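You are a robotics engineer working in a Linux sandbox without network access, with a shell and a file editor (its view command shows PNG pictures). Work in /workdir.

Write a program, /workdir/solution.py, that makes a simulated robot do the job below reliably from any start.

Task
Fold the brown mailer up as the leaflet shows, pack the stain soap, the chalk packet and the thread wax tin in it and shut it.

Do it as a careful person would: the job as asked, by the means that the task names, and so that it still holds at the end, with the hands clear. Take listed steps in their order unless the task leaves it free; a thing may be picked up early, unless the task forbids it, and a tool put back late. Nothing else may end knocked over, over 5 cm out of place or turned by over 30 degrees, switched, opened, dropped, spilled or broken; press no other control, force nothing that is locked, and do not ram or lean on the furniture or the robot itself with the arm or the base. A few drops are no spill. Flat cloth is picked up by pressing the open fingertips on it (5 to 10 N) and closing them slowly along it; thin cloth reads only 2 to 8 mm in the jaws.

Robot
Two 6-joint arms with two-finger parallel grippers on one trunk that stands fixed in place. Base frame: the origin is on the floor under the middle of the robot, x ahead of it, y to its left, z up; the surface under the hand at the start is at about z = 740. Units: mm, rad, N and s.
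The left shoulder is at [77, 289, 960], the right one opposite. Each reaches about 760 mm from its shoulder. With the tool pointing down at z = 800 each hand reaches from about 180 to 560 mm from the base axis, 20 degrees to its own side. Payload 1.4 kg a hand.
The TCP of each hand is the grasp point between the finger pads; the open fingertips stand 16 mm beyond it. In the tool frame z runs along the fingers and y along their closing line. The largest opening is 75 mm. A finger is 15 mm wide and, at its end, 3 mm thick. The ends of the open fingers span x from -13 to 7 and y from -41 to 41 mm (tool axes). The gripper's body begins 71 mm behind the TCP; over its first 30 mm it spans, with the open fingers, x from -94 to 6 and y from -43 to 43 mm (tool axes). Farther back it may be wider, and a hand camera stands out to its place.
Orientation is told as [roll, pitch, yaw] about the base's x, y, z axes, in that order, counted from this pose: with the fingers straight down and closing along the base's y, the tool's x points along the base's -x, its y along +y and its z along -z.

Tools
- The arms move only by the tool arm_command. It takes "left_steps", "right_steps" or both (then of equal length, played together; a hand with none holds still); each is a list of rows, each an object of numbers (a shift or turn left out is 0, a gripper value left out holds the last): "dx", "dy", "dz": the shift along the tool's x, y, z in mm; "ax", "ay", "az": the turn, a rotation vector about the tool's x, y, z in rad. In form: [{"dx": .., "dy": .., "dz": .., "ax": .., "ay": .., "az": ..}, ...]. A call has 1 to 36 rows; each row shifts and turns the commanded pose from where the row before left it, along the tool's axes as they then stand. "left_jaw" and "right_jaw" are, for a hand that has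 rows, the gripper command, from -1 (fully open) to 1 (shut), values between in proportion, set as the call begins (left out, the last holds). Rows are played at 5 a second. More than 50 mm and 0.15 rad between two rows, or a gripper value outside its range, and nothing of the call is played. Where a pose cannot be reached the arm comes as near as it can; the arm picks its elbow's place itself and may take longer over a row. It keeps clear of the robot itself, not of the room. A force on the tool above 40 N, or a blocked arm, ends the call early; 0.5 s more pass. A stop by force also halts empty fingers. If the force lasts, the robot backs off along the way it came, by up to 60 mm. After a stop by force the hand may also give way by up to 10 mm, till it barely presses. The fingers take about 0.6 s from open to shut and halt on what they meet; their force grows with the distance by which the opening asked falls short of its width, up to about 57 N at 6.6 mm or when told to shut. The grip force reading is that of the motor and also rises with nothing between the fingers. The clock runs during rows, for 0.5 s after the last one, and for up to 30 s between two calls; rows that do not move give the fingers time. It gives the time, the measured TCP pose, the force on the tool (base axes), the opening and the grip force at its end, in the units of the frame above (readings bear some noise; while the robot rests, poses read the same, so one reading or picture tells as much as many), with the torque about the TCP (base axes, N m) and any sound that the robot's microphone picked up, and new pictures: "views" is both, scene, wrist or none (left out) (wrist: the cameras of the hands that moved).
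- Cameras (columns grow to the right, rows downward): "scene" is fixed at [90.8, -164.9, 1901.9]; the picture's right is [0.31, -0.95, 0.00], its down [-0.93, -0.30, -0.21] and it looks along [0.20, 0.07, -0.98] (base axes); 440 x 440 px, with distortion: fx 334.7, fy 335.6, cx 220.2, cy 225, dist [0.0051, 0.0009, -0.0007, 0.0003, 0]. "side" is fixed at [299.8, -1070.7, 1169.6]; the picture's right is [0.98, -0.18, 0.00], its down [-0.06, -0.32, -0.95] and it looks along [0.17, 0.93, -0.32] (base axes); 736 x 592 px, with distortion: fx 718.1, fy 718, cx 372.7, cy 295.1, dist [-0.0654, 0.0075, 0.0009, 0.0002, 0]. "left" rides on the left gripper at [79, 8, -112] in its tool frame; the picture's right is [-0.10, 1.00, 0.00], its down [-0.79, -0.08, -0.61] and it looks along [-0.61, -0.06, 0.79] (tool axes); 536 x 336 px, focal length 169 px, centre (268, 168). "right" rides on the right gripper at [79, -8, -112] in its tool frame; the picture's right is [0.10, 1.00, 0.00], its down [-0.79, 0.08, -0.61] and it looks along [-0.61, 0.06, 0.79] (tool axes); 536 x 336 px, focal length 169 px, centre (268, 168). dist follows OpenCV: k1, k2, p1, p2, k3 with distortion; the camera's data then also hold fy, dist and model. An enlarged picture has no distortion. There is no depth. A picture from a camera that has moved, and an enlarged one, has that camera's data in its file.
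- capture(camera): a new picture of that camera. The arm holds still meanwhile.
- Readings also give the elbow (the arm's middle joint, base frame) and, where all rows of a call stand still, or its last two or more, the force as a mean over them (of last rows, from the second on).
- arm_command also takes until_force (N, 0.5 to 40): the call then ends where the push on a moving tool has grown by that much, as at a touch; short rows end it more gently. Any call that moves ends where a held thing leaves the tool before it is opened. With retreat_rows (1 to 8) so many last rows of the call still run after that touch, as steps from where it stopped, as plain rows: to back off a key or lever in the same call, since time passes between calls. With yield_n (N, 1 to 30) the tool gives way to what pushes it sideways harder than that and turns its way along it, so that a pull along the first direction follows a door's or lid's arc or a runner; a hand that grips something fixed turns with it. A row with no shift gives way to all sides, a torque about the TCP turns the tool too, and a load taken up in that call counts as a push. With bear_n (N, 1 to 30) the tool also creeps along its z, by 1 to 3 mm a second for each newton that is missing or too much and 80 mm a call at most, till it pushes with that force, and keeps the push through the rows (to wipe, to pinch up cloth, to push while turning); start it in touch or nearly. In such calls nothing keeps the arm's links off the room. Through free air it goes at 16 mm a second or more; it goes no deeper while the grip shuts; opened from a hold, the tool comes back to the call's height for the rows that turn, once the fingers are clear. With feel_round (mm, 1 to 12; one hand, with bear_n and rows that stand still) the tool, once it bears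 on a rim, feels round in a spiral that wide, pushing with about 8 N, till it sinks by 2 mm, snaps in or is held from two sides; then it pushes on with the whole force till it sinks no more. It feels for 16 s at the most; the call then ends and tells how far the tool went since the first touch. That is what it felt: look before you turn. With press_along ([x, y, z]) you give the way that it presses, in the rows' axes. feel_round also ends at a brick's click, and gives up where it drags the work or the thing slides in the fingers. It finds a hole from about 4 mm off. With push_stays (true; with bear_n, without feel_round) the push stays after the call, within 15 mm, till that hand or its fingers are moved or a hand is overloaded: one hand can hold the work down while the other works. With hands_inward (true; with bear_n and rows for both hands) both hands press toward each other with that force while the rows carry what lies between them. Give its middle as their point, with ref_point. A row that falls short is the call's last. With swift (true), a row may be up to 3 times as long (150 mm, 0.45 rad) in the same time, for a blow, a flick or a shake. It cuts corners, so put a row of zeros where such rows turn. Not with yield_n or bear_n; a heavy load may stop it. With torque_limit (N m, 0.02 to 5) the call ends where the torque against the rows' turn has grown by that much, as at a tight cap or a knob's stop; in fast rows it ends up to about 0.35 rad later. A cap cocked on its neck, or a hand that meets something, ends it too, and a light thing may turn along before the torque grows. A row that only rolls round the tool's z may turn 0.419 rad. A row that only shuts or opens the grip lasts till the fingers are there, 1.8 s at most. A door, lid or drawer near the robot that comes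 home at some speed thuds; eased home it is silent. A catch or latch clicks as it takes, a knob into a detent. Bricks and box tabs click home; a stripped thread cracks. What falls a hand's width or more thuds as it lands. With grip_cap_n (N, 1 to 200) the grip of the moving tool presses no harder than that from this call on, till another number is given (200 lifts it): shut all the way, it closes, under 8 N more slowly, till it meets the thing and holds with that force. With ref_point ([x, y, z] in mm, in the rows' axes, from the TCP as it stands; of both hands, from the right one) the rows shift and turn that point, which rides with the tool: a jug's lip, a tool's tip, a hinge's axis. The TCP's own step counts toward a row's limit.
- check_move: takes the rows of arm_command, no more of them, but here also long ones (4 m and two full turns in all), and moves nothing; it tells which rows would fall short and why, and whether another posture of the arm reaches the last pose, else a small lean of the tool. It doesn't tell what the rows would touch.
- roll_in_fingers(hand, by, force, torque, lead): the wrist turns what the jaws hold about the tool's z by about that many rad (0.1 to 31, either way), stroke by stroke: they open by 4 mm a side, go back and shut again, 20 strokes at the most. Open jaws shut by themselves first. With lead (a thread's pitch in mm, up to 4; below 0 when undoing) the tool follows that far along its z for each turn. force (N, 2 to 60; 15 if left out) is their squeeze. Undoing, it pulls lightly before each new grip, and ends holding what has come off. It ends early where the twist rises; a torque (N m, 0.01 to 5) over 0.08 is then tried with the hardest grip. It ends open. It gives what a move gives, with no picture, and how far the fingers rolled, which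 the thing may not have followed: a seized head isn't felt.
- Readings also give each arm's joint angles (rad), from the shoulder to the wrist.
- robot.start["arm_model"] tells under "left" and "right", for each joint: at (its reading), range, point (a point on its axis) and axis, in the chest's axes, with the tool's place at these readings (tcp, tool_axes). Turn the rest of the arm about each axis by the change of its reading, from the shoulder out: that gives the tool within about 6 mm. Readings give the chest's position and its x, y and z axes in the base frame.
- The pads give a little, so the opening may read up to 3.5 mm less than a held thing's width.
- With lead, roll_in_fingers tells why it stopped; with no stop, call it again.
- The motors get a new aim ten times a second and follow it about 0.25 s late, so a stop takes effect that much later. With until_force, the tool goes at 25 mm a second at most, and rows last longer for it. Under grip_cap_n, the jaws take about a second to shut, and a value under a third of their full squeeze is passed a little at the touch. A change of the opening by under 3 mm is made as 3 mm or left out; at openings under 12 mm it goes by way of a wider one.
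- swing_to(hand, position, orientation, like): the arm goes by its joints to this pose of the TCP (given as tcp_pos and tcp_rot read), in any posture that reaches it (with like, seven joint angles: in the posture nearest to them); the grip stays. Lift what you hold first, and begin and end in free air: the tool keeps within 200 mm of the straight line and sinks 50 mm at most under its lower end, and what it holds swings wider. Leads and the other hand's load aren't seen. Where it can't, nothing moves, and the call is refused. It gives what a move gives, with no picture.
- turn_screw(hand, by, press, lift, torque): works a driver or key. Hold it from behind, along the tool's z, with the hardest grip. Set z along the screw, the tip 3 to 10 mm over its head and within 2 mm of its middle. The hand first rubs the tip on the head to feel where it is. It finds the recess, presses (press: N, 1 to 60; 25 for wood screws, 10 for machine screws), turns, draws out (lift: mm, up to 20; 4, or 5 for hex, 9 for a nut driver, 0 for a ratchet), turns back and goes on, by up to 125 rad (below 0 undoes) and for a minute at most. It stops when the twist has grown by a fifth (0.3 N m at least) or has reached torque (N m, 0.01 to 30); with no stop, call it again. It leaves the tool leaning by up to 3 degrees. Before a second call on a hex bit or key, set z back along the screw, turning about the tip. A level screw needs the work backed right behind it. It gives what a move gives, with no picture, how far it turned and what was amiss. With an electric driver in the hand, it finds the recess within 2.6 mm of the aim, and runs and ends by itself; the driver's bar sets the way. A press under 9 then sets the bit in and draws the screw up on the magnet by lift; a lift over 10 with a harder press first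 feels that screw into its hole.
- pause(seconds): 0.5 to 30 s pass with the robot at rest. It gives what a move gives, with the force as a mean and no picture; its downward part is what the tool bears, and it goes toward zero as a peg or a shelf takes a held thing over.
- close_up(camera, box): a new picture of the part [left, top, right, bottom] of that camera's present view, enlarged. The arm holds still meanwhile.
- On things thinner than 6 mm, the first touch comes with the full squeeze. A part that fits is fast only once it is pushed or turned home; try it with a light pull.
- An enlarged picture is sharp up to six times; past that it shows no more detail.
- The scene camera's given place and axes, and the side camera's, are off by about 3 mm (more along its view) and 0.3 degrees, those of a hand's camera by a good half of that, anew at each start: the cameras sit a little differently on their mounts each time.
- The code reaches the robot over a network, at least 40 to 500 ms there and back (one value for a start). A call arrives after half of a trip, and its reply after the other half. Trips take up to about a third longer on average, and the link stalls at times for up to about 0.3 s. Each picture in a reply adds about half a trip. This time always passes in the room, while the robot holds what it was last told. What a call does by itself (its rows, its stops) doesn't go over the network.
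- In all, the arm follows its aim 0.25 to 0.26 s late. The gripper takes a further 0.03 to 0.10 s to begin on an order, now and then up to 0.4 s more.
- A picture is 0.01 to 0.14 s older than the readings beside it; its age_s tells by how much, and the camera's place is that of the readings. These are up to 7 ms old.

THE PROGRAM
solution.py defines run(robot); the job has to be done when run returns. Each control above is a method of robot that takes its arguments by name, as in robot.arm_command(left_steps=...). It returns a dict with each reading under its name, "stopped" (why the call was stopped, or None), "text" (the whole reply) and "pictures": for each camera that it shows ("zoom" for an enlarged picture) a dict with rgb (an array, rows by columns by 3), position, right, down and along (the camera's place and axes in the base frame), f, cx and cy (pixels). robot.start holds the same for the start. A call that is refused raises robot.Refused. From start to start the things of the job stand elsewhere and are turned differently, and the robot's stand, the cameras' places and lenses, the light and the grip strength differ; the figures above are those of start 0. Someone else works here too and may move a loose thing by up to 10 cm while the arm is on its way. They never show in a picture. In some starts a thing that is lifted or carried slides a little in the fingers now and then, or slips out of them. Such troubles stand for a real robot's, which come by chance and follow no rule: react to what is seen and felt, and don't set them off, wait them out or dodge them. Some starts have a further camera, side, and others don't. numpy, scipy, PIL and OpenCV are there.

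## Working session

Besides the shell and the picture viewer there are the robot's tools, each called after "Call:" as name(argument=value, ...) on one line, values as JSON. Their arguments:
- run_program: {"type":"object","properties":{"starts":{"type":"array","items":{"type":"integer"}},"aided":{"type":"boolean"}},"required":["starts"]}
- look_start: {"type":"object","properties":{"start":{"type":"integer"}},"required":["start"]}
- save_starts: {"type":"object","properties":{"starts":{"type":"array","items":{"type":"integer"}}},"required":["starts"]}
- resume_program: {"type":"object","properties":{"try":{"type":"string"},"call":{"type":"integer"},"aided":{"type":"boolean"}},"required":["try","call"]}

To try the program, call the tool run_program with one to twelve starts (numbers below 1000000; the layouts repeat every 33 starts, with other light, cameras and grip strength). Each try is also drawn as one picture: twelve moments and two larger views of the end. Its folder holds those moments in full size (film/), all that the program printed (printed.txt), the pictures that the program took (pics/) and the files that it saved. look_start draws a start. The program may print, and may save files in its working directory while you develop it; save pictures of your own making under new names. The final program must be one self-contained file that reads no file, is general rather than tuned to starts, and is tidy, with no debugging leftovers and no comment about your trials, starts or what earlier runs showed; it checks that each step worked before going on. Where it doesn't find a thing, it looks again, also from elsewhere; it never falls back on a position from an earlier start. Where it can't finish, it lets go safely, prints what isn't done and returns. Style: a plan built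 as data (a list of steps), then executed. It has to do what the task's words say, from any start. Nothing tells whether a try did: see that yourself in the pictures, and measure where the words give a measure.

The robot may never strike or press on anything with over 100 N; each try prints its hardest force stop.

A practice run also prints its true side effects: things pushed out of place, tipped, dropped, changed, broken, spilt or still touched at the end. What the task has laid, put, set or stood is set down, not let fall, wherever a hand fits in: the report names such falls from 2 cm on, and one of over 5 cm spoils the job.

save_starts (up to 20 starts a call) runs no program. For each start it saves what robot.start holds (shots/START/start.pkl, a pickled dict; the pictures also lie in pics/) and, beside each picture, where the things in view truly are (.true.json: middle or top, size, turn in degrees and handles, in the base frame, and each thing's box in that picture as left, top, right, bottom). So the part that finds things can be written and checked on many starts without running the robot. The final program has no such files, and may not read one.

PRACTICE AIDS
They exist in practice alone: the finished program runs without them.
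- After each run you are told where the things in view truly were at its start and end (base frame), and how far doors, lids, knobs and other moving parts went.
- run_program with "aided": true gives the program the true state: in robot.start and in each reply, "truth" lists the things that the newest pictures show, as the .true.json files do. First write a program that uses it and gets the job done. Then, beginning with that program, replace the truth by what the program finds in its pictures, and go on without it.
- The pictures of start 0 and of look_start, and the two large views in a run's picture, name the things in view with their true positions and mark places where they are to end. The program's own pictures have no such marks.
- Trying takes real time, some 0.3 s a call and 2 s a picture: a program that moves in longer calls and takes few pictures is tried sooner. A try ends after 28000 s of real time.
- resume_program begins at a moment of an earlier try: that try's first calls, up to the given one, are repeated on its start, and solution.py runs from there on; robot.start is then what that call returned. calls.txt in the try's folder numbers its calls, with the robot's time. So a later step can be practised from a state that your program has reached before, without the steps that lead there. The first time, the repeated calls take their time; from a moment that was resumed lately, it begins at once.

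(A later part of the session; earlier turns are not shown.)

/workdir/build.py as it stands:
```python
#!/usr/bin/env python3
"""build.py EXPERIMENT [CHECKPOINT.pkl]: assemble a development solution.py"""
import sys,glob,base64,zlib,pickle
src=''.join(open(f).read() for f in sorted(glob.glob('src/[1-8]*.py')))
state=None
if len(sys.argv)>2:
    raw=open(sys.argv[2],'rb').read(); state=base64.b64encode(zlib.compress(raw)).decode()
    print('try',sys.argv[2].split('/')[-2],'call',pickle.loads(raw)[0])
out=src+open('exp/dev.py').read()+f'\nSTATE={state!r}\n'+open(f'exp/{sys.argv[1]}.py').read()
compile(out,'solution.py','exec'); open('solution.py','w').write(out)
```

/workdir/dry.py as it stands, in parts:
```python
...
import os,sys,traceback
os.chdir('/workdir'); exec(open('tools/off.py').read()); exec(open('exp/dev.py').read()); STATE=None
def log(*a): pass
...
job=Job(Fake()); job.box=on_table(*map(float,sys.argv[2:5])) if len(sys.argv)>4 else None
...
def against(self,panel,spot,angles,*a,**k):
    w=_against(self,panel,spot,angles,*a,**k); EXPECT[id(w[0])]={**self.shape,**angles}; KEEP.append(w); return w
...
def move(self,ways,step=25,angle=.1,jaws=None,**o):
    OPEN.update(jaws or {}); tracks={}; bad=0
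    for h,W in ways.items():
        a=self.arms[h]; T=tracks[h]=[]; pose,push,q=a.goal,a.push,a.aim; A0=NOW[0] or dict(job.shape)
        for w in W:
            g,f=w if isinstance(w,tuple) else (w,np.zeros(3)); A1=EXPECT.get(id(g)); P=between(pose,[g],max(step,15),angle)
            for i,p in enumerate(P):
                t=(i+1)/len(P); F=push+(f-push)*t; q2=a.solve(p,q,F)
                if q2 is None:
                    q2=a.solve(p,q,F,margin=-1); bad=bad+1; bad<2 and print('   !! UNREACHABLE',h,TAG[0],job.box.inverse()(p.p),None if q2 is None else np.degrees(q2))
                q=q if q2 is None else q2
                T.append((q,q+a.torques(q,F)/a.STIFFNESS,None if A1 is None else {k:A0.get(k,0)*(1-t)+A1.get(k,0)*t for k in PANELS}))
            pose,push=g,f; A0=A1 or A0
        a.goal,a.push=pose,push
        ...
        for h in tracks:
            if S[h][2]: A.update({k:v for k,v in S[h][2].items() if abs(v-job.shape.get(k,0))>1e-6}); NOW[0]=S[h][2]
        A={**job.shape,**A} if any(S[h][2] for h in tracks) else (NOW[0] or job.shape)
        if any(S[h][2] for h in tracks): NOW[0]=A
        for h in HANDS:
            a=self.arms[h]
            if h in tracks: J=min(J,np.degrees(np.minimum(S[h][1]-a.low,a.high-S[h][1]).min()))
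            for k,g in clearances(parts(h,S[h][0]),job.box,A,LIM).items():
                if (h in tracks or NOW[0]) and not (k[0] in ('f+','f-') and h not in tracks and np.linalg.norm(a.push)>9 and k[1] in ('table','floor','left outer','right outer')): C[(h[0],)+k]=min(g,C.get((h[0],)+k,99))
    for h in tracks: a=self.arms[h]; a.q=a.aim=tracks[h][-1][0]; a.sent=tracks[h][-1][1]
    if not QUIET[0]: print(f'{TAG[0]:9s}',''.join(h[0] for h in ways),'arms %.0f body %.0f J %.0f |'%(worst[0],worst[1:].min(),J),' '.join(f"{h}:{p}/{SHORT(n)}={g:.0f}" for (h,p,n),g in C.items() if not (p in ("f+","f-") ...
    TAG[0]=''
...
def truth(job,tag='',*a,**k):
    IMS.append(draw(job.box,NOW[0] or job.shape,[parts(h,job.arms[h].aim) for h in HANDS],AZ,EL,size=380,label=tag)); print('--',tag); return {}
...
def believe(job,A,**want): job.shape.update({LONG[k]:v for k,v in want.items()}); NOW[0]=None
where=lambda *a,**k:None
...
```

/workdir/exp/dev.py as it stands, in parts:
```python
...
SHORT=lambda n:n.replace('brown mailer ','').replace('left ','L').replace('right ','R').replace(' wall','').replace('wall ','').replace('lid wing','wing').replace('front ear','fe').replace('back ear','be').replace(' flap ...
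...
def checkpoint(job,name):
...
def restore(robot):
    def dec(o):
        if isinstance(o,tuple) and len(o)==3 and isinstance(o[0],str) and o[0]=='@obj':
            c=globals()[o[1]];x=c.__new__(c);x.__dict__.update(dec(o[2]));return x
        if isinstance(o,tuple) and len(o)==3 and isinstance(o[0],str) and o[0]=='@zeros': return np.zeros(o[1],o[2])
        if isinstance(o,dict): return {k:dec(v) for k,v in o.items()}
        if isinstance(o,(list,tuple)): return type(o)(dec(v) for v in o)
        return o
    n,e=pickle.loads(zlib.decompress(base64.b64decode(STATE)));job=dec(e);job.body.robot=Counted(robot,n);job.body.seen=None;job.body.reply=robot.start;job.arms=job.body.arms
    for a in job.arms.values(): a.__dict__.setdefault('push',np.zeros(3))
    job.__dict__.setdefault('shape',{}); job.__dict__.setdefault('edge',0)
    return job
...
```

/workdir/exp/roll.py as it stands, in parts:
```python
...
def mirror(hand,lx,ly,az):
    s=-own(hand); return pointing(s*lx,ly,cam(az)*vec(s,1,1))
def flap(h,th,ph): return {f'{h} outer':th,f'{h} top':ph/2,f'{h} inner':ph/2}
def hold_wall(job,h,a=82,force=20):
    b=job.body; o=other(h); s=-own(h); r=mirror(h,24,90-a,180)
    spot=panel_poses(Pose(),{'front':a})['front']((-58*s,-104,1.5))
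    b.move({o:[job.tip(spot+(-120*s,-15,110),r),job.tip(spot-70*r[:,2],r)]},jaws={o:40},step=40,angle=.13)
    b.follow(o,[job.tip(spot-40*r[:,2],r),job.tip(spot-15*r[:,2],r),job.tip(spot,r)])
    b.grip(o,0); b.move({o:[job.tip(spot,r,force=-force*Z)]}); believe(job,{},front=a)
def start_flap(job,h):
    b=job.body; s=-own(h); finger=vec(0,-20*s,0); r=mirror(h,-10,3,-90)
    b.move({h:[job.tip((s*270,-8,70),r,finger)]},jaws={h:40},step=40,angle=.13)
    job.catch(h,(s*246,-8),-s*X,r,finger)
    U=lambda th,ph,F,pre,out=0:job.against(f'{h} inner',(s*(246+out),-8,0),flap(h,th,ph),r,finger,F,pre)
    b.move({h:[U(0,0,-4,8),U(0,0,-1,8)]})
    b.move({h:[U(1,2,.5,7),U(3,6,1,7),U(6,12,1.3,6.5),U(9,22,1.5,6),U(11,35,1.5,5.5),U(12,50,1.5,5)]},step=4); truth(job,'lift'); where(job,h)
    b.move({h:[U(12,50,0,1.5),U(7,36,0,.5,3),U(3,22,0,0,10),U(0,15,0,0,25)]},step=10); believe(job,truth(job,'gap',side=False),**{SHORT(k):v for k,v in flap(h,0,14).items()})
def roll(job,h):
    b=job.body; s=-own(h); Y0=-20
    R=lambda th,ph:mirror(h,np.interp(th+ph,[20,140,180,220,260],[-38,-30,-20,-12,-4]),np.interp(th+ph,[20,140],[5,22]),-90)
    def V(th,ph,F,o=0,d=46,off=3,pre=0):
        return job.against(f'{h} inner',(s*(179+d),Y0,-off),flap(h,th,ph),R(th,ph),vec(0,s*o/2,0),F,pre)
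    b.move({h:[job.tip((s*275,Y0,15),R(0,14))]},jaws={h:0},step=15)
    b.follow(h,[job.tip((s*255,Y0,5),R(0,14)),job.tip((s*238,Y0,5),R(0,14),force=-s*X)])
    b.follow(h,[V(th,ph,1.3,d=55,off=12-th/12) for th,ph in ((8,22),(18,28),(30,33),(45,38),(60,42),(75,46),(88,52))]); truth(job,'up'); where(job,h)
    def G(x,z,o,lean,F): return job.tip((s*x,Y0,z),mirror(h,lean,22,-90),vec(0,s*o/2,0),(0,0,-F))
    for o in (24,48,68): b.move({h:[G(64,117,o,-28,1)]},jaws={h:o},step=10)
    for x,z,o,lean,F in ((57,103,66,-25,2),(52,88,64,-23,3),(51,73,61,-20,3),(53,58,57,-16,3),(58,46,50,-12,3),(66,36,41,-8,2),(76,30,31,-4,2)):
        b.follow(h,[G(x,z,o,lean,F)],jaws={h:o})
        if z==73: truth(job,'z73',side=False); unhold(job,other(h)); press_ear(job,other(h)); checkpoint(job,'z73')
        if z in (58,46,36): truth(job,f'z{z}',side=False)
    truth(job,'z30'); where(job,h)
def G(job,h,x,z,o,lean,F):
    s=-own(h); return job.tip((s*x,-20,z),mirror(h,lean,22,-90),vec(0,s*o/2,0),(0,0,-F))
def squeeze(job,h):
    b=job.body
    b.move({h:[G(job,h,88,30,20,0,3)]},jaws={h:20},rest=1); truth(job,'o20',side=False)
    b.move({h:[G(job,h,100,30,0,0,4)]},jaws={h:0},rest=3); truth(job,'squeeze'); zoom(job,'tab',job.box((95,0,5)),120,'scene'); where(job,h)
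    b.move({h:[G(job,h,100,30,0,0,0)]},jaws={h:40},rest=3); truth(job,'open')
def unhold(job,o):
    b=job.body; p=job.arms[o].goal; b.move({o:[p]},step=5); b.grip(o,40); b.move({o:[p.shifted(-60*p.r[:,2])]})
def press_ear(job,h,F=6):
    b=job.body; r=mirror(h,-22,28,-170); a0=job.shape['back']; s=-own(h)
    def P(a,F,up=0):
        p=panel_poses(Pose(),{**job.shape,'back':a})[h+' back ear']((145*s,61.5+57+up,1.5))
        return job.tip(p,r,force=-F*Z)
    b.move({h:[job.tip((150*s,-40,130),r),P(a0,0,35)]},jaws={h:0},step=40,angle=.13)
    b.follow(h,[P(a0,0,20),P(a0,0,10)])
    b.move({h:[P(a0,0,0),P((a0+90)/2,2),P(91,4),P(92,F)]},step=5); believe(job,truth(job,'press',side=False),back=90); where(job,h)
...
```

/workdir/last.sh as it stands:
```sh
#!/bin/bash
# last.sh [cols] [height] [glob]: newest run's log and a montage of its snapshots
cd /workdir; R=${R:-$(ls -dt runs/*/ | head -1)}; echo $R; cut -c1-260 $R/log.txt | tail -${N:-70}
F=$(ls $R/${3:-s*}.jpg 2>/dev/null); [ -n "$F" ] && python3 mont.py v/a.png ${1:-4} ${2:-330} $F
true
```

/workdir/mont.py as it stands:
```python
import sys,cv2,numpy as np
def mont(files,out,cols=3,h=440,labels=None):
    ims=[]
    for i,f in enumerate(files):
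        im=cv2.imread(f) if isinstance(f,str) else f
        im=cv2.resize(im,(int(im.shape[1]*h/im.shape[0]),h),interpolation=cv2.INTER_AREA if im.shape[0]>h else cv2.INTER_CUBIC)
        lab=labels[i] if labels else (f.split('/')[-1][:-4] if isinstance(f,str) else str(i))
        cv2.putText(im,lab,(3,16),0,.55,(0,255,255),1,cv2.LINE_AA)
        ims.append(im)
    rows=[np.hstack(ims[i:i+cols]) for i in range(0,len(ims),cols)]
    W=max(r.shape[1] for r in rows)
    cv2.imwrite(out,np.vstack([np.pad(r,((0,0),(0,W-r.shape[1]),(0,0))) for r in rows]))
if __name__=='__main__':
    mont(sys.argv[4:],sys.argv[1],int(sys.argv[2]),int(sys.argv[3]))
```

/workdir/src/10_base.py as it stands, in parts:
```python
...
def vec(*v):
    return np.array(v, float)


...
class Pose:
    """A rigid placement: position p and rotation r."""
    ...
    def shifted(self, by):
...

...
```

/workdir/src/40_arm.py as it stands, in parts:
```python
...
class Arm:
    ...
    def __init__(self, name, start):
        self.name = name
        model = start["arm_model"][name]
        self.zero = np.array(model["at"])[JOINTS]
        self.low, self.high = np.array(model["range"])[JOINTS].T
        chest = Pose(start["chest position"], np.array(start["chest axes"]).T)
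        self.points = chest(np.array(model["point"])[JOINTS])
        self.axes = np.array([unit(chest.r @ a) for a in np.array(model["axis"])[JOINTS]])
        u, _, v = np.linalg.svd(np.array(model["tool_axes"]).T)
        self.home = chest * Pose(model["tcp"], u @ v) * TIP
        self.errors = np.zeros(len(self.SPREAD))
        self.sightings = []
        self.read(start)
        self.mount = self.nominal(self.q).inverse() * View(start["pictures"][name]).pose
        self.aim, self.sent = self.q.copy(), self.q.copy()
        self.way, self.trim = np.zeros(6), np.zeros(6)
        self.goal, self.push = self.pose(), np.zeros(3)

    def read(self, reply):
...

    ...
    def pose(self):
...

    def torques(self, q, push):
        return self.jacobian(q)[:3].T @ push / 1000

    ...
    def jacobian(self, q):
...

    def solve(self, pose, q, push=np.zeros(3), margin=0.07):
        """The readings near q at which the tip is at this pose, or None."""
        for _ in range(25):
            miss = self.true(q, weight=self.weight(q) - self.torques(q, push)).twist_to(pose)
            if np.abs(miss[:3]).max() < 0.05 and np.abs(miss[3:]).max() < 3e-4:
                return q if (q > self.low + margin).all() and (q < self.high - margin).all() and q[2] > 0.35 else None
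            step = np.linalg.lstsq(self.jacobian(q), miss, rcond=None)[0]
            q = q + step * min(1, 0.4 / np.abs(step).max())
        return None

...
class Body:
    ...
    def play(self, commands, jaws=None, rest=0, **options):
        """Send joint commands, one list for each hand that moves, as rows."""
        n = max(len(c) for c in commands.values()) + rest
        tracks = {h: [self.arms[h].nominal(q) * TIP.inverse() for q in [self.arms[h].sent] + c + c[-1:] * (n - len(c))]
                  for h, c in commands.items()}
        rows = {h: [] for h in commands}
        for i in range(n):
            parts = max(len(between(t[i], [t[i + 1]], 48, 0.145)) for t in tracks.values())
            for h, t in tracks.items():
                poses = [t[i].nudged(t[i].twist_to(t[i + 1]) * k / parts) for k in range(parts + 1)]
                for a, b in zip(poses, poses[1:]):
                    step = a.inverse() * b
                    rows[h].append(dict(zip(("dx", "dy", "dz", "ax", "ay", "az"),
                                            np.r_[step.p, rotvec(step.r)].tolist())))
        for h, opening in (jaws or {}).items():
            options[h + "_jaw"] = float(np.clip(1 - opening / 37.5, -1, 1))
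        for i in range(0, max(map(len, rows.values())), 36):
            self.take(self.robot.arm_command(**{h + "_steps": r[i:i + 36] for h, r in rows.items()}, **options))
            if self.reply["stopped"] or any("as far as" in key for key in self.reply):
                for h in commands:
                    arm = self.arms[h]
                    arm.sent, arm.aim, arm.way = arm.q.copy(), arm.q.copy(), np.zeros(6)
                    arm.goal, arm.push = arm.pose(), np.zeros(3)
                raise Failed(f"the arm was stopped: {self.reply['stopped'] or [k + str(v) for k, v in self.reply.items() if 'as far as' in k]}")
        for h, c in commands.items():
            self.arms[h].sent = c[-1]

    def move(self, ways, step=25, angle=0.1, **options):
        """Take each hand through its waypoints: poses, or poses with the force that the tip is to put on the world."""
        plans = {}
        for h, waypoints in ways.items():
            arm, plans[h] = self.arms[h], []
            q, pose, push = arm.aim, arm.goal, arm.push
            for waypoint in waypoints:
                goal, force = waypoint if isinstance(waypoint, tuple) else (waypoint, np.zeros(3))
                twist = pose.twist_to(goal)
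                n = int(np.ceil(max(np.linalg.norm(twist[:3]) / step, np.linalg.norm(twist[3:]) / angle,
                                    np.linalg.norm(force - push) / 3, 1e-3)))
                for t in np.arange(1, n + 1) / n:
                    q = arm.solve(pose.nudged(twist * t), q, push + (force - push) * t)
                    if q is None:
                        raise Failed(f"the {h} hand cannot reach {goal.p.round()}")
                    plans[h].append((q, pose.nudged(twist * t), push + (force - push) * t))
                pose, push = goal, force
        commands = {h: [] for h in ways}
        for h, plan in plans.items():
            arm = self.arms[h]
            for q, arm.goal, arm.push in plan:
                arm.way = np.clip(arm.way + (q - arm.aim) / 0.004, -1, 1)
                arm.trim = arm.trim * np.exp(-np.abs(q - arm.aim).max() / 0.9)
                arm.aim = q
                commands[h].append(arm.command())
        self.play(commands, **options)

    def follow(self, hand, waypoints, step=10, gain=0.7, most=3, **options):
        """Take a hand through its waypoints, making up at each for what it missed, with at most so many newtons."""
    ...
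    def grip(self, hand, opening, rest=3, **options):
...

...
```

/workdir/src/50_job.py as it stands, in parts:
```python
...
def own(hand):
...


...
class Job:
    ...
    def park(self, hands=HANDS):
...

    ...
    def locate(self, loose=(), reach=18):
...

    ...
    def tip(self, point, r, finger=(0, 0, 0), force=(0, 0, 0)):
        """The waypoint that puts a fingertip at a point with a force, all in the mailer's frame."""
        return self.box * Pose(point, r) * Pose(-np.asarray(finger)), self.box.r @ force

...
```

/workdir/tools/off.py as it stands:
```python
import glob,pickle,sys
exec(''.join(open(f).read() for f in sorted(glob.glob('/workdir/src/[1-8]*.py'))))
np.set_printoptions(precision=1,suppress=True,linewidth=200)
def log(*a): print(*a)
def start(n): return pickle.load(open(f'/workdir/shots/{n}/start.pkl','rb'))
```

```bash
cd /workdir; cat exp/roll.py > exp/tab.py; cat >> exp/tab.py <<'EOF'
def H(job,h,x,y,z,o,lx,ly,F):
    s=-own(h); return job.tip((s*x,y,z),mirror(h,lx,ly,-90),vec(0,s*o/2,0),(0,0,-F))
def experiment(job):
    b=job.body; h='right'
    b.follow(h,[H(job,h,78,-5,30,29,-3,33,1),H(job,h,80,10,28,29,-2,45,1)]); truth(job,'lean'); where(job,h)
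    b.move({h:[H(job,h,96,12,27,9,0,45,1)]},jaws={h:9},rest=4); truth(job,'o9',side=False); where(job,h); log(b.reply['right_grip_force'])
    for z,F in ((20,6),(16,14),(16,22),(16,28)):
        b.move({h:[H(job,h,96,12,z,9,0,45,F)]},rest=1); truth(job,f'F{F}',side=F==28); where(job,h)
    b.move({h:[H(job,h,96,12,17,9,0,45,0)]},rest=1);  truth(job,f'F0',side=False); where(job,h)
    b.grip(h,30); truth(job,'open'); where(job,h)
def dry(job):
    believe(job,{},front=87,back=83,lid=-8,Lfe=85,Rfe=88,Rbe=88,Lbe=80); hold_wall(job,'right',88); believe(job,{},Router=90,Rtop=66,Rinner=100); job.body.move({'right':[G(job,'right',76,130,31,-4,2),G(job,'right',76,30,31,-4,2)]}); job.body.reply={'right_grip_force':0}; experiment(job)
EOF
./dry.py tab 413 -5 -90; ./build.py tab runs/047_start14/ck_z30.pkl
```

```text
          l arms 372 body 114 J 17 | 
          l arms 362 body 114 J 57 | 
          l arms 382 body 114 J 55 | l:f+/front=0 l:f-/front=0
          r arms 38 body 101 J 18 | 
          r arms 38 body 109 J 42 | r:body/Rtop=3 r:body/Rinner=3 r:body/Router=6
-- lean
          r arms 46 body 118 J 43 | r:f+/Rfe=3 r:f+/Rbe=4 r:f+/Router=6 r:f+/Rtop=1 r:f+/Rinner=0 r:f-/Rfe=2 r:f-/Rbe=1 r:f-/Router=0 r:f-/Rtop=1 r:f-/Rinner=6 r:body/Router=6 r:body/Rtop=3 r:body/Rinner=4
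-- o9
          r arms 58 body 109 J 42 | r:f+/Rfe=3 r:f+/Rbe=4 r:f+/Router=6 r:f+/Rtop=1 r:f+/Rinner=0 r:f-/Rfe=2 r:f-/Rbe=2 r:f-/Router=0 r:f-/Rtop=1 r:f-/Rinner=6 r:body/Rfe=2 r:body/Router=1 r:body/Rtop=0 r:body/Rinner=2
-- F6
          r arms 45 body 99 J 40 | r:f+/Rfe=3 r:f+/Rbe=4 r:f+/Router=6 r:f+/Rtop=0 r:f+/Rinner=0 r:f-/Rfe=1 r:f-/Rbe=1 r:f-/Router=0 r:f-/Rtop=1 r:f-/Rinner=6 r:body/front=5 r:body/Rfe=0 r:body/Router=1 r:body/Rtop=0 r:body/Rinner=0
-- F14
          r arms 46 body 92 J 39 | r:f+/Rfe=3 r:f+/Rbe=4 r:f+/Router=6 r:f+/Rtop=0 r:f+/Rinner=0 r:f-/Rfe=1 r:f-/Rbe=1 r:f-/Router=0 r:f-/Rtop=1 r:f-/Rinner=6 r:body/front=5 r:body/Rfe=0 r:body/Router=1 r:body/Rtop=0 r:body/Rinner=0
-- F22
          r arms 57 body 82 J 38 | r:f+/Rfe=3 r:f+/Rbe=4 r:f+/Router=6 r:f+/Rtop=0 r:f+/Rinner=0 r:f-/Rfe=1 r:f-/Rbe=1 r:f-/Router=0 r:f-/Rtop=1 r:f-/Rinner=6 r:body/front=5 r:body/Rfe=0 r:body/Router=1 r:body/Rtop=0 r:body/Rinner=0
-- F28
          r arms 47 body 115 J 43 | r:f+/Rfe=3 r:f+/Rbe=4 r:f+/Router=6 r:f+/Rtop=1 r:f+/Rinner=0 r:f-/Rfe=1 r:f-/Rbe=1 r:f-/Router=0 r:f-/Rtop=1 r:f-/Rinner=6 r:body/front=6 r:body/Rfe=0 r:body/Router=1 r:body/Rtop=0 r:body/Rinner=0
-- F0
-- open
try 047_start14 call 291
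```

```bash
cd /workdir; python3 - <<'EOF'
import re
p='src/40_arm.py'; s=open(p).read()
s=s.replace("self.goal, self.push = self.pose(), np.zeros(3)","self.goal, self.push = self.pose(), np.zeros(6)")
s=s.replace("return self.jacobian(q)[:3].T @ push / 1000","return self.jacobian(q).T @ push / 1000")
s=s.replace("push=np.zeros(3), margin","push=np.zeros(6), margin")
s=s.replace("arm.goal, arm.push = arm.pose(), np.zeros(3)","arm.goal, arm.push = arm.pose(), np.zeros(6)")
s=s.replace("goal, force = waypoint if isinstance(waypoint, tuple) else (waypoint, np.zeros(3))","goal, force = waypoint if isinstance(waypoint, tuple) else (waypoint, np.zeros(6))\n                force = np.r_[force, np.zeros(6 - len(force))]")
s=s.replace("np.linalg.norm(force - push) / 3","np.linalg.norm((force - push)[:3]) / 3")
open(p,'w').write(s)
p='src/50_job.py'; s=open(p).read()
s=s.replace("        return self.box * Pose(point, r) * Pose(-np.asarray(finger)), self.box.r @ force","        pose, force = self.box * Pose(point, r) * Pose(-np.asarray(finger)), self.box.r @ force\n        return pose, np.r_[force, np.cross(pose.r @ finger, force)]")
open(p,'w').write(s)
p='exp/dev.py'; s=open(p).read()
s=s.replace("for a in job.arms.values(): a.__dict__.setdefault('push',np.zeros(3))","for a in job.arms.values(): a.push=np.r_[a.push,np.zeros(6-len(a.push))]")
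open(p,'w').write(s)
p='dry.py'; s=open(p).read()
s=s.replace("g,f=w if isinstance(w,tuple) else (w,np.zeros(3));","g,f=w if isinstance(w,tuple) else (w,np.zeros(6)); f=np.r_[f,np.zeros(6-len(f))];").replace("np.linalg.norm(a.push)>9","np.linalg.norm(a.push[:3])>9")
open(p,'w').write(s)
EOF
grep -n "torques\|solve(" tools/*.py | cut -c1-170
cat exp/roll.py > exp/tab.py; cat >> exp/tab.py <<'EOF'
def H(job,h,x,y,z,o,lx,ly,F):
    s=-own(h); return job.tip((s*x,y,z),mirror(h,lx,ly,-90),vec(0,s*o/2,0),(0,0,-F))
def PALM(job,h,z,F):
    s=-own(h); return job.tip((s*100,-45,z),mirror(h,0,45,-90),vec(6,0,-87),(0,0,-F))
def experiment(job):
    b=job.body; h='right'
    b.follow(h,[H(job,h,78,-5,30,29,-3,33,1),H(job,h,80,14,28,29,-2,45,1)]); truth(job,'lean'); where(job,h)
    b.move({h:[PALM(job,h,84,0)]},jaws={h:9},rest=4); truth(job,'o9',side=False); where(job,h); log(b.reply['right_grip_force'])
    for z,F in ((76,6),(73,14),(73,22),(73,28)):
        b.move({h:[PALM(job,h,z,F)]},rest=1); truth(job,f'F{F}',side=F==28); where(job,h)
    b.move({h:[PALM(job,h,74,0)]},rest=1);  truth(job,f'F0',side=False); where(job,h)
    b.grip(h,30); truth(job,'open'); where(job,h)
def dry(job):
    believe(job,{},front=87,back=83,lid=-8,Lfe=85,Rfe=88,Rbe=88,Lbe=80); hold_wall(job,'right',88); believe(job,{},Router=90,Rtop=66,Rinner=100); job.body.move({'right':[G(job,'right',76,130,31,-4,2),G(job,'right',76,30,31,-4,2)]}); job.body.reply={'right_grip_force':0}; experiment(job)
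EOF
./dry.py tab 413 -5 -90 | cut -c1-50; ./build.py tab runs/047_start14/ck_z30.pkl
```

```text
tools/fit.py:14:                q1=a.solve(p,q0,F,margin=-1); q0=q0 if q1 is None else q1
tools/fit.py:15:        q=a.solve(pose,q0,F,margin=-1)
tools/fit.py:20:    a=ARMS[h]; fix=a.true(q,weight=a.weight(q)-a.torques(q,F))*a.nominal(q).inverse()
tools/fit.py:36:                    SEED[h]=q; c=q+a.torques(q,F)/a.STIFFNESS
tools/t1.py:3:a=ARMS['right']; pose=box*Pose((215,0,3),pointing(0,32,-Y)); q=ik('right',pose,-22*Z); c=q+a.torques(q,-22*Z)/a.STIFFNESS
          l arms 372 body 114 J 17 | 
          l arms 362 body 114 J 57 | 
          l arms 382 body 114 J 55 | l:f+/front=0 
          r arms 39 body 101 J 18 | 
          r arms 38 body 109 J 43 | r:body/Rtop=3 
-- lean
          r arms 42 body 126 J 45 | r:f+/Rfe=4 r:f
-- o9
          r arms 54 body 117 J 44 | r:f+/Rfe=4 r:f
-- F6
          r arms 54 body 109 J 43 | r:f+/Rfe=4 r:f
-- F14
          r arms 46 body 103 J 41 | r:f+/Rfe=4 r:f
-- F22
          r arms 47 body 99 J 40 | r:f+/Rfe=4 r:f+
-- F28
          r arms 45 body 122 J 45 | r:f+/Rfe=4 r:f
-- F0
-- open
try 047_start14 call 291
```

Call:
resume_program(try="047_start14", call=291, aided=true)

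```text
start 14: the program ran to its end; ended at 557 s after 5 calls; force stops 0; side effects: order box front is still touched; order box right side is still touched; order box right inner is still touched; picture: runs/050_start14/film.png
truly, at the start (base frame, mm): brown mailer middle [464.0, -52.0, 741.0], turned 4.0 degrees; stain soap middle [251.0, 278.0, 749.0], turned -108.0 degrees; brown mailer inside top [464.0, -48.0, 743.0], turned 4.0 degrees; chalk packet middle [346.0, 364.0, 748.0], turned -63.0 degrees; thread wax tin middle [315.0, -324.0, 748.0], turned 17.0 degrees; brown mailer left lid wing middle [334.0, 131.0, 741.0], turned to 0.0 degrees (shut 90.0, open 0.0); brown mailer left front ear middle [343.0, -154.0, 741.0], turned to -0.0 degrees (shut 90.0, open 0.0); brown mailer left back ear middle [331.0, 35.0, 741.0], turned to 0.0 degrees (shut 90.0, open 0.0); brown mailer left wall top middle [288.0, -63.0, 741.0], turned to 0.0 degrees (shut 90.0, open 0.0); brown mailer left outer wall middle [326.0, -60.0, 741.0], turned to 0.0 degrees (shut 90.0, open 0.0); brown mailer left inner wall middle [251.0, -65.0, 741.0], turned to 0.0 degrees (shut 90.0, open 0.0); brown mailer lid middle [452.0, 138.0, 741.0], turned to -0.0 degrees (shut 90.0, open 0.0); brown mailer tuck flap middle [446.0, 229.0, 741.0], turned to -0.0 degrees (shut 90.0, open 0.0); brown mailer back wall middle [458.0, 44.0, 741.0], turned to -0.0 degrees (shut 90.0, open 0.0); brown mailer front wall middle [470.0, -147.0, 741.0], turned to 0.0 degrees (shut 90.0, open 0.0); brown mailer right lid wing middle [570.0, 146.0, 741.0], turned to 0.0 degrees (shut 90.0, open 0.0)
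truly, at the end (base frame, mm): brown mailer middle [415.0, -4.0, 741.0], turned -88.0 degrees; stain soap middle [251.0, 278.0, 749.0], turned -108.0 degrees; brown mailer inside top [419.0, -3.0, 743.0], turned -88.0 degrees; chalk packet middle [346.0, 364.0, 748.0], turned -63.0 degrees; thread wax tin middle [315.0, -324.0, 748.0], turned 17.0 degrees; brown mailer right outer wall middle [419.0, -107.0, 776.0], turned to 90.2 degrees (shut 90.0, open 0.0); brown mailer right inner wall middle [419.0, -100.0, 780.0], turned to 116.7 degrees (shut 90.0, open 0.0); brown mailer right front ear middle [383.0, -105.0, 776.0], turned to 89.8 degrees (shut 90.0, open 0.0); brown mailer right wall top middle [419.0, -103.0, 812.0], turned to 62.6 degrees (shut 90.0, open 0.0); brown mailer right back ear middle [457.0, -102.0, 778.0], turned to 90.0 degrees (shut 90.0, open 0.0); brown mailer left front ear middle [376.0, 98.0, 776.0], turned to 84.5 degrees (shut 90.0, open 0.0); brown mailer front wall middle [352.0, -6.0, 776.0], turned to 86.5 degrees (shut 90.0, open 0.0); brown mailer left back ear middle [451.0, 103.0, 778.0], turned to 79.4 degrees (shut 90.0, open 0.0); brown mailer left outer wall middle [411.0, 134.0, 742.0], turned to 0.1 degrees (shut 90.0, open 0.0); brown mailer back wall middle [481.0, -1.0, 776.0], turned to 82.5 degrees (shut 90.0, open 0.0); brown mailer right lid wing middle [505.0, -118.0, 868.0], turned to 0.0 degrees (shut 90.0, open 0.0)
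truly, parts that move: brown mailer left lid wing turns from 90 (shut) to 0 (open) degrees: 0 at the start, 0 to 0 on the way, 0 at the end; brown mailer left front ear turns from 90 (shut) to 0 (open) degrees: -0 at the start, -0 to 84.5 on the way, 84.5 at the end; brown mailer left back ear turns from 90 (shut) to 0 (open) degrees: 0 at the start, 0 to 79.4 on the way, 79.4 at the end; brown mailer left wall top turns from 90 (shut) to 0 (open) degrees: 0 at the start, 0 to 0.9 on the way, 0.9 at the end; brown mailer left outer wall turns from 90 (shut) to 0 (open) degrees: 0 at the start, 0 to 0.1 on the way, 0.1 at the end; brown mailer left inner wall turns from 90 (shut) to 0 (open) degrees: 0 at the start, 0 to 0 on the way, -0 at the end; brown mailer lid turns from 90 (shut) to 0 (open) degrees: -0 at the start, -0 to -0 on the way, -0 at the end; brown mailer tuck flap turns from 90 (shut) to 0 (open) degrees: -0 at the start, -0 to -0 on the way, -0 at the end
```

```bash
cd /workdir; ./last.sh 4 380
```

```text
runs/050_start14/
    misses (-0 -15 -10) (-3 -14 -7)
[295] lean: front=87 back=82 Lfe=84 Rfe=89 Lbe=79 Rbe=89 Router=89 Rtop=63 Rinner=96 lid=-6 | ? Ltop,Linner,Lwing,tuck | ([413.0, -5.0, 742.0], -89.0, 0)
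     r tip [91.3  0.1 20.8] miss [ -3.2 -13.9  -6.7] read [ 1.   0.8 -3.5] felt [0.6 2.2 0.4] w 30.4
Traceback (most recent call last):
  File "solution.py", line 857, in run
    try: experiment(job)
         ~~~~~~~~~~^^^^^
  File "solution.py", line 933, in experiment
    b.move({h:[PALM(job,h,84,0)]},jaws={h:9},rest=4); truth(job,'o9',side=False); where(job,h); log(b.reply['right_grip_force'])
    ~~~~~~^^^^^^^^^^^^^^^^^^^^^^^^^^^^^^^^^^^^^^^^^^
  File "solution.py", line 567, in move
    self.play(commands, **options)
    ~~~~~~~~~^^^^^^^^^^^^^^^^^^^^^
  File "solution.py", line 537, in play
    raise Failed(f"the arm was stopped: {self.reply['stopped'] or [k + str(v) for k, v in self.reply.items() if 'as far as' in k]}")
<run_path>.Failed: the arm was stopped: stopped in row 5 (right hand): the held thing left the tool; the commanded pose is now the measured one
```

```bash
cd /workdir; sed -i 's/F=np.zeros(3)/F=np.zeros(6)/' tools/*.py; sed -n 1,60p tools/fit.py | cut -c1-200 | head -30
cat exp/roll.py > exp/tab.py; cat >> exp/tab.py <<'EOF'
def H(job,h,x,y,z,o,lx,ly,F,drag=0):
    s=-own(h); return job.tip((s*x,y,z),mirror(h,lx,ly,-90),vec(0,s*o/2,0),(0,drag,-F))
def PALM(job,h,z,F):
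    s=-own(h); return job.tip((s*100,-45,z),mirror(h,0,45,-90),vec(6,0,-87),(0,0,-F))
def experiment(job):
    b=job.body; h='right'
    b.grip(h,42)
    b.follow(h,[H(job,h,66,-5,34,42,-3,33,0,2),H(job,h,66,16,32,42,-2,45,0,2),H(job,h,66,16,32,42,-2,45,0,2)]); truth(job,'lean'); where(job,h)
    for o in (30,18):
        b.grip(h,o); b.move({h:[H(job,h,105-o,16,30,o,0,45,0)]})
    b.grip(h,9,rest=5)
    b.move({h:[PALM(job,h,84,0)]}); truth(job,'o9',side=False); where(job,h); log(b.reply['right_grip_force']); checkpoint(job,'o9')
    for z,F in ((76,6),(73,14),(73,22),(73,28)):
        b.move({h:[PALM(job,h,z,F)]},rest=1); truth(job,f'F{F}',side=F==28); where(job,h)
    b.move({h:[PALM(job,h,74,0)]},rest=1);  truth(job,f'F0',side=False); where(job,h)
    b.grip(h,30); truth(job,'open'); where(job,h)
EOF
./build.py tab runs/047_start14/ck_z30.pkl
```

```text
# offline optimiser of hand orientations: frames = [(angles, {hand:(point,r,finger,force,opening,contacts)})]
exec(open('/workdir/tools/off.py').read()); exec(open('/workdir/tools/geo.py').read())
ARMS={h:Arm(h,start(14)) for h in HANDS}
LONG={n.replace('left ','L').replace('right ','R').replace('front ear','fe').replace('back ear','be'):n for n in PANELS}
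SHORTN={v:k for k,v in LONG.items()}
def ang(**k): return {LONG[a]:v for a,v in k.items()}
SEED={}
def ik(h,pose,F):
    a=ARMS[h]; q=SEED.get(h)
    for q0 in ([q] if q is not None else [])+[None]:
        if q0 is None:
            q0=a.zero.copy(); p0=a.true(q0)
            for p in between(p0,[natural(h,vec(330,200*own(h),900)),pose],120,.5)[:-1]:
                q1=a.solve(p,q0,F,margin=-1); q0=q0 if q1 is None else q1
        q=a.solve(pose,q0,F,margin=-1)
        if q is not None and np.abs(q[3:]).max()<2.4: return q
    return None
_C={}
def parts_of(h,q,F,opening):
    a=ARMS[h]; fix=a.true(q,weight=a.weight(q)-a.torques(q,F))*a.nominal(q).inverse()
    return {k:fix(v[::2]) for k,v in hand_points(a,q,opening).items()}
def evaluate(box,frames,lim=25,ims=None,view=(-20,30)):
    """worst margins: name -> value (positive is good)"""
    W={}
    def put(k,v): W[k]=min(W.get(k,999),v)
    for fi,(A,hands) in enumerate(frames):
        cloud={};PP=[];QS={}
        for h,(point,r,finger,force,opening,contacts) in hands.items():
            a=ARMS[h]; pose=box*Pose(point,r)*Pose(-np.asarray(finger,float)); F=box.r@np.asarray(force,float)
            key=(h,pose.p.round(2).tobytes(),pose.r.round(4).tobytes(),opening)
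try 047_start14 call 291
```

Call:
resume_program(try="047_start14", call=291, aided=true)

```text
start 14: the program ran to its end; ended at 583 s after 27 calls; force stops 0; side effects: order box front is still touched; picture: runs/051_start14/film.png
truly, at the start (base frame, mm): brown mailer middle [464.0, -52.0, 741.0], turned 4.0 degrees; stain soap middle [251.0, 278.0, 749.0], turned -108.0 degrees; brown mailer inside top [464.0, -48.0, 743.0], turned 4.0 degrees; chalk packet middle [346.0, 364.0, 748.0], turned -63.0 degrees; thread wax tin middle [315.0, -324.0, 748.0], turned 17.0 degrees; brown mailer left lid wing middle [334.0, 131.0, 741.0], turned to 0.0 degrees (shut 90.0, open 0.0); brown mailer left front ear middle [343.0, -154.0, 741.0], turned to -0.0 degrees (shut 90.0, open 0.0); brown mailer left back ear middle [331.0, 35.0, 741.0], turned to 0.0 degrees (shut 90.0, open 0.0); brown mailer left wall top middle [288.0, -63.0, 741.0], turned to 0.0 degrees (shut 90.0, open 0.0); brown mailer left outer wall middle [326.0, -60.0, 741.0], turned to 0.0 degrees (shut 90.0, open 0.0); brown mailer left inner wall middle [251.0, -65.0, 741.0], turned to 0.0 degrees (shut 90.0, open 0.0); brown mailer lid middle [452.0, 138.0, 741.0], turned to -0.0 degrees (shut 90.0, open 0.0); brown mailer tuck flap middle [446.0, 229.0, 741.0], turned to -0.0 degrees (shut 90.0, open 0.0); brown mailer back wall middle [458.0, 44.0, 741.0], turned to -0.0 degrees (shut 90.0, open 0.0); brown mailer front wall middle [470.0, -147.0, 741.0], turned to 0.0 degrees (shut 90.0, open 0.0); brown mailer right lid wing middle [570.0, 146.0, 741.0], turned to 0.0 degrees (shut 90.0, open 0.0)
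truly, at the end (base frame, mm): brown mailer middle [414.0, -5.0, 742.0], turned -89.0 degrees; stain soap middle [251.0, 278.0, 749.0], turned -108.0 degrees; brown mailer inside top [418.0, -4.0, 743.0], turned -89.0 degrees; chalk packet middle [346.0, 364.0, 748.0], turned -63.0 degrees; thread wax tin middle [315.0, -324.0, 748.0], turned 17.0 degrees; brown mailer right inner wall middle [416.0, -101.0, 777.0], turned to 95.0 degrees (shut 90.0, open 0.0); brown mailer right outer wall middle [416.0, -108.0, 776.0], turned to 89.6 degrees (shut 90.0, open 0.0); brown mailer right back ear middle [451.0, -104.0, 776.0], turned to 89.5 degrees (shut 90.0, open 0.0); brown mailer right wall top middle [416.0, -105.0, 811.0], turned to 84.4 degrees (shut 90.0, open 0.0); brown mailer right front ear middle [380.0, -105.0, 776.0], turned to 89.5 degrees (shut 90.0, open 0.0); brown mailer left front ear middle [376.0, 97.0, 776.0], turned to 84.5 degrees (shut 90.0, open 0.0); brown mailer front wall middle [351.0, -6.0, 776.0], turned to 86.9 degrees (shut 90.0, open 0.0); brown mailer left back ear middle [448.0, 101.0, 776.0], turned to 79.4 degrees (shut 90.0, open 0.0); brown mailer left outer wall middle [411.0, 133.0, 742.0], turned to 0.1 degrees (shut 90.0, open 0.0); brown mailer back wall middle [477.0, -3.0, 776.0], turned to 87.2 degrees (shut 90.0, open 0.0); brown mailer right lid wing middle [491.0, -121.0, 870.0], turned to 0.0 degrees (shut 90.0, open 0.0)
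truly, parts that move: brown mailer left lid wing turns from 90 (shut) to 0 (open) degrees: 0 at the start, 0 to 0 on the way, 0 at the end; brown mailer left front ear turns from 90 (shut) to 0 (open) degrees: -0 at the start, -0 to 84.5 on the way, 84.5 at the end; brown mailer left back ear turns from 90 (shut) to 0 (open) degrees: 0 at the start, 0 to 79.4 on the way, 79.4 at the end; brown mailer left wall top turns from 90 (shut) to 0 (open) degrees: 0 at the start, 0 to 0.9 on the way, 0.9 at the end; brown mailer left outer wall turns from 90 (shut) to 0 (open) degrees: 0 at the start, 0 to 0.1 on the way, 0.1 at the end; brown mailer left inner wall turns from 90 (shut) to 0 (open) degrees: 0 at the start, 0 to 0 on the way, 0 at the end; brown mailer lid turns from 90 (shut) to 0 (open) degrees: -0 at the start, -0 to -0 on the way, -0 at the end; brown mailer tuck flap turns from 90 (shut) to 0 (open) degrees: -0 at the start, -0 to -0 on the way, -0 at the end
```

```bash
cd /workdir; ./last.sh 4 380
```

```text
runs/051_start14/
    misses (-2 -11 -8) (-2 -2 2) (-0 6 6)
[297] lean: front=87 back=82 Lfe=84 Rfe=89 Lbe=79 Rbe=89 Router=88 Rtop=60 Rinner=82 lid=-6 | ? Ltop,Linner,Lwing,tuck | ([414.0, -5.0, 742.0], -89.0, 0)
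     r tip [86.6 22.2 37.3] miss [-0.4  6.2  6.1] read [ 0.4  1.5 -3. ] felt [-0.2  2.3 -0.4] w 42.5
[304] o9: front=86 back=83 Lfe=84 Rfe=90 Lbe=79 Rbe=90 Router=90 Rtop=67 Rinner=113 lid=-7 | ? Ltop,Linner,Lwing,tuck | ([414.0, -5.0, 741.0], -89.0, 0)
     r tip [101.6  25.2  35.8] miss [1.6 4.4 9. ] read [-1.1  4.7 -7. ] felt [-1.4  3.8 -7.3] w 9.5
4.0
checkpoint o9 at call 304
[306] F6: front=87 back=83 Lfe=84 Rfe=90 Lbe=79 Rbe=90 Router=90 Rtop=68 Rinner=111 lid=-6 | ? Ltop,Linner,Lwing,tuck | ([414.0, -5.0, 741.0], -89.0, 0)
     r tip [100.2  26.6  25.8] miss [0.2 5.8 7.1] read [ 1.1 -0.1 -9.7] felt [-0.7  1.9 -8.2] w 9.4
[308] F14: front=86 back=83 Lfe=84 Rfe=90 Lbe=79 Rbe=90 Router=90 Rtop=71 Rinner=109 lid=-6 | ? Ltop,Linner,Lwing,tuck | ([414.0, -5.0, 741.0], -89.0, 0)
     r tip [100.   26.9  25.4] miss [-0.   6.1  9.7] read [  0.3   3.8 -22.4] felt [ -0.6   2.6 -13.3] w 9.4
[310] F22: front=86 back=83 Lfe=84 Rfe=90 Lbe=79 Rbe=90 Router=90 Rtop=78 Rinner=102 lid=-7 | ? Ltop,Linner,Lwing,tuck | ([414.0, -4.0, 741.0], -89.0, 0)
     r tip [103.1  23.9  19.4] miss [3.1 3.1 3.7] read [  0.1   2.7 -26.9] felt [ -0.2   1.9 -16.8] w 9.5
   note 311 ['heard: click, click']
[313] F28: front=87 back=86 Lfe=84 Rfe=90 Lbe=79 Rbe=90 Router=90 Rtop=84 Rinner=97 lid=-6 | ? Ltop,Linner,Lwing,tuck | ([414.0, -4.0, 741.0], -89.0, 0)
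     r tip [102.4  24.   19.5] miss [2.4 3.2 3.8] read [  0.9   2.9 -31.4] felt [  0.1   2.5 -20.9] w 9.5
[315] F0: front=87 back=87 Lfe=84 Rfe=90 Lbe=79 Rbe=90 Router=90 Rtop=85 Rinner=95 lid=-7 | ? Ltop,Linner,Lwing,tuck | ([414.0, -4.0, 742.0], -89.0, 0)
     r tip [100.7  26.   22.4] miss [0.7 5.2 5.6] read [-0.6  1.6  0.6] felt [-0.9  1.7 -5.2] w 9.5
[318] open: front=87 back=87 Lfe=84 Rfe=90 Lbe=79 Rbe=90 Router=90 Rtop=84 Rinner=95 lid=-7 | ? Ltop,Linner,Lwing,tuck | ([414.0, -5.0, 742.0], -89.0, 0)
     r tip [99.8 26.1 23.1] miss [-0.2  5.3  6.4] read [-0.4  0.2  1.8] felt [-0.9  1.8 -5. ] w 29.5
```

```bash
cd /workdir; python3 - <<'EOF'
s=open('exp/roll.py').read()
a=s.index('def roll(job,h):'); b=s.index('def unhold(')
new='''def roll(job,h):
    b=job.body; s=-own(h)
    R=lambda th,ph:mirror(h,np.interp(th+ph,[20,140],[-38,-30]),np.interp(th+ph,[20,60,140],[5,15,42]),-90)
    def V(th,ph,F,d,off):
        return job.against(f'{h} inner',(s*(179+d),np.interp(th+ph,[20,60,140],[-10,-10,12]),-off),flap(h,th,ph),R(th,ph),(0,0,0),F,0)
    b.move({h:[job.tip((s*275,-10,15),R(0,14))]},jaws={h:0},step=15)
    b.follow(h,[job.tip((s*255,-10,5),R(0,14)),job.tip((s*238,-10,5),R(0,14),force=-s*X)])
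    b.follow(h,[V(th,ph,1.3,55,12-th/12) for th,ph in ((8,22),(18,28),(30,33),(45,38),(60,42),(75,46),(88,52))]); truth(job,'up'); where(job,h)
    for o in (24,48,68): b.move({h:[G(job,h,64,117,o,-28,1)]},jaws={h:o},step=10)
    for x,z,o,lean,F in ((54,104,68,-25,2),(48,90,66,-23,3),(47,74,64,-20,4),(53,59,56,-16,4),(64,47,43,-11,3),(74,42,32,-6,2)):
        b.follow(h,[G(job,h,x,z,o,lean,F)],jaws={h:o})
        if z in (74,59,47,42): truth(job,f'z{z}',side=False)
    where(job,h); checkpoint(job,'z42')
def G(job,h,x,z,o,lean,F):
    s=-own(h); return job.tip((s*x,15,z),mirror(h,lean,43,-90),vec(0,s*o/2,0),(0,0,-F))
def PALM(job,h,z,F):
    s=-own(h); return job.tip((s*100,-47,z),mirror(h,0,43,-90),vec(6,0,-87),(0,0,-F))
def squeeze(job,h):
    b=job.body
    b.grip(h,20); b.move({h:[G(job,h,85,41,20,0,0)]}); truth(job,'o20',side=False)
    b.grip(h,9,rest=5); b.move({h:[G(job,h,96,41,9,0,0)]}); truth(job,'o9',side=False); where(job,h); log(b.reply[h+'_grip_force']); checkpoint(job,'o9')
    seat(job,h)
def seat(job,h):
    b=job.body
    b.move({h:[PALM(job,h,80,6),PALM(job,h,73,10)]},step=6)
    for F in (18,26,30,33):
        b.move({h:[PALM(job,h,73,F)]},rest=2); truth(job,f'F{F}',side=False); where(job,h)
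        if np.linalg.norm(job.arms[h].force)>34: break
    b.move({h:[PALM(job,h,74,0)]},rest=1)
    b.grip(h,30); p=job.arms[h].goal; b.move({h:[p.shifted(30*Z),p.shifted(80*Z-30*p.r[:,2])]}); believe(job,truth(job,'open'),**{SHORT(k):v for k,v in flap(h,90,180).items()})
'''
open('exp/roll.py','w').write(s[:a]+new+s[b:])
EOF
cat exp/roll.py > exp/tab.py; cat >> exp/tab.py <<'EOF'
def experiment(job):
    b=job.body
    seat(job,'right'); unhold(job,'left')
    b.move({'left':[job.tip((-200,-40,170),mirror('left',-10,10,-90))],'right':[job.tip((200,-40,170),mirror('right',-10,10,-90))]},step=40,angle=.13)
    job.park(); believe(job,truth(job,'parked')); log(job.locate(),job.box.p,job.box.yaw); checkpoint(job,'right')
    hold_wall(job,'left',88); start_flap(job,'left'); checkpoint(job,'gap'); roll(job,'left'); squeeze(job,'left'); checkpoint(job,'left')
def dry(job):
    believe(job,{},front=87,back=83,lid=-8,Lfe=85,Rfe=88,Rbe=88,Lbe=80); hold_wall(job,'right',88); believe(job,{},Router=90,Rtop=66,Rinner=100); job.body.move({'right':[G(job,'right',76,130,31,-4,2),G(job,'right',76,30,31,-4,2)]}); job.body.reply={'right_grip_force':0,'left_grip_force':0}; experiment(job)
EOF
./dry.py tab 413 -5 -90 | cut -c1-200 | sed -n '14,60p'; ./build.py tab runs/051_start14/ck_o9.pkl
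```

```text
          r arms 42 body 126 J 46 | r:f+/floor=7 r:body/Rfe=0 r:body/Router=1 r:body/Rtop=0 r:body/Rinner=0
          r arms 41 body 104 J 46 | r:f+/Rinner=0 r:body/Rtop=7 r:body/Rinner=8
-- open
          l arms 61 body 104 J 59 | l:f+/front=0 l:f-/front=0
          l arms 65 body 104 J 56 | 
          lr arms 107 body 102 J 36 | 
          lr arms 399 body 114 J 16 | 
-- parked
          r arms 399 body 114 J 17 | 
          r arms 382 body 114 J 56 | 
          r arms 402 body 114 J 54 | r:f+/front=0 r:f-/front=0
          l arms 225 body 114 J 20 | 
          l arms 209 body 139 J 46 | l:f+/Linner=7
          l arms 213 body 139 J 57 | l:f+/Linner=5 l:f-/Linner=4
          l arms 192 body 139 J 58 | l:f+/Linner=0 l:f-/Linner=3
          l arms 179 body 139 J 59 | l:f+/Linner=0 l:f-/Linner=3 r:f+/front=0 r:f-/front=0
          l arms 152 body 139 J 45 | l:f+/Linner=0 l:f-/Linner=7 r:f+/front=0 r:f-/front=0
-- lift
          l arms 163 body 139 J 43 | l:f+/Linner=0 r:f+/front=0 r:f-/front=0
-- gap
          l arms 240 body 139 J 50 | 
          l arms 261 body 139 J 49 | l:f-/Linner=0 l:f+/Linner=2
          l arms 75 body 119 J 44 | l:f+/Linner=1 l:f-/Linner=0 r:f+/front=0 r:f-/front=0
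-- up
          l arms 76 body 121 J 43 | l:f+/Linner=6 l:f-/Linner=0 r:f+/front=0 r:f-/front=0
          l arms 76 body 121 J 41 | l:f-/Linner=0 r:f+/front=0 r:f-/front=0
          l arms 76 body 121 J 40 | l:f-/Linner=0 r:f+/front=0 r:f-/front=0
          l arms 61 body 116 J 41 | l:f+/Louter=7 l:f+/Ltop=7 l:f-/Linner=0 r:f+/front=0 r:f-/front=0
          l arms 57 body 113 J 41 | l:f+/Lbe=1 l:f+/Louter=0 l:f+/Ltop=4 l:f-/Linner=0 r:f+/front=0 r:f-/front=0
          l arms 64 body 112 J 41 | l:f+/Lbe=0 l:f+/Louter=0 l:f+/Ltop=7 l:f-/Linner=0 r:f+/front=0 r:f-/front=0
-- z74
          l arms 71 body 116 J 42 | l:f+/Lfe=4 l:f+/Lbe=0 l:f+/Louter=0 l:f+/Ltop=7 l:f-/Linner=0 l:body/Linner=0 r:f+/front=0 r:f-/front=0
-- z59
          l arms 63 body 124 J 44 | l:f+/Lfe=2 l:f+/Lbe=0 l:f+/Louter=0 l:f+/Ltop=5 l:f-/Linner=0 l:body/Linner=0 r:f+/front=0 r:f-/front=0
-- z47
          l arms 51 body 128 J 46 | l:f+/Lfe=1 l:f+/Lbe=0 l:f+/Louter=0 l:f+/Ltop=2 l:f+/Linner=6 l:f-/Linner=0 l:body/Linner=0 r:f+/front=0 r:f-/front=0
-- z42
          l arms 34 body 131 J 47 | l:f+/Lfe=0 l:f+/Lbe=0 l:f+/Louter=0 l:f+/Ltop=0 l:f+/Linner=1 l:f-/Linner=0 l:body/Linner=0 r:f+/front=0 r:f-/front=0
-- o20
          l arms 40 body 135 J 48 | l:f+/Lfe=0 l:f+/Lbe=0 l:f+/Louter=0 l:f+/Ltop=0 l:f+/Linner=1 l:f-/Lfe=7 l:f-/Louter=7 l:f-/Ltop=6 l:f-/Linner=0 l:body/Linner=0 r:f+/front=0 r:f-/front=0
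-- o9
          l arms 45 body 118 J 46 | l:f+/Lfe=0 l:f+/Lbe=0 l:f+/Louter=0 l:f+/Ltop=0 l:f+/Linner=0 l:f-/Lfe=5 l:f-/Louter=7 l:f-/Ltop=6 l:f-/Linner=0 l:body/Ltop=0 l:body/Linner=0 r:f+/front=0 r:f-/fro
          l arms 47 body 112 J 44 | l:f+/floor=6 l:f+/Lfe=0 l:f+/Lbe=0 l:f+/Louter=0 l:f+/Ltop=0 l:f+/Linner=1 l:f-/floor=6 l:f-/Lfe=5 l:f-/Louter=7 l:f-/Ltop=6 l:f-/Linner=0 l:body/Lfe=1 l:body/Loute
-- F18
          l arms 46 body 105 J 43 | l:f+/floor=6 l:f+/Lfe=0 l:f+/Lbe=0 l:f+/Louter=0 l:f+/Ltop=0 l:f+/Linner=1 l:f-/floor=6 l:f-/Lfe=5 l:f-/Louter=7 l:f-/Ltop=6 l:f-/Linner=0 l:body/Lfe=1 l:body/Loute
-- F26
          l arms 47 body 102 J 43 | l:f+/floor=6 l:f+/Lfe=0 l:f+/Lbe=0 l:f+/Louter=0 l:f+/Ltop=0 l:f+/Linner=1 l:f-/floor=6 l:f-/Lfe=5 l:f-/Louter=7 l:f-/Ltop=6 l:f-/Linner=0 l:body/Lfe=1 l:body/Loute
try 051_start14 call 304
```

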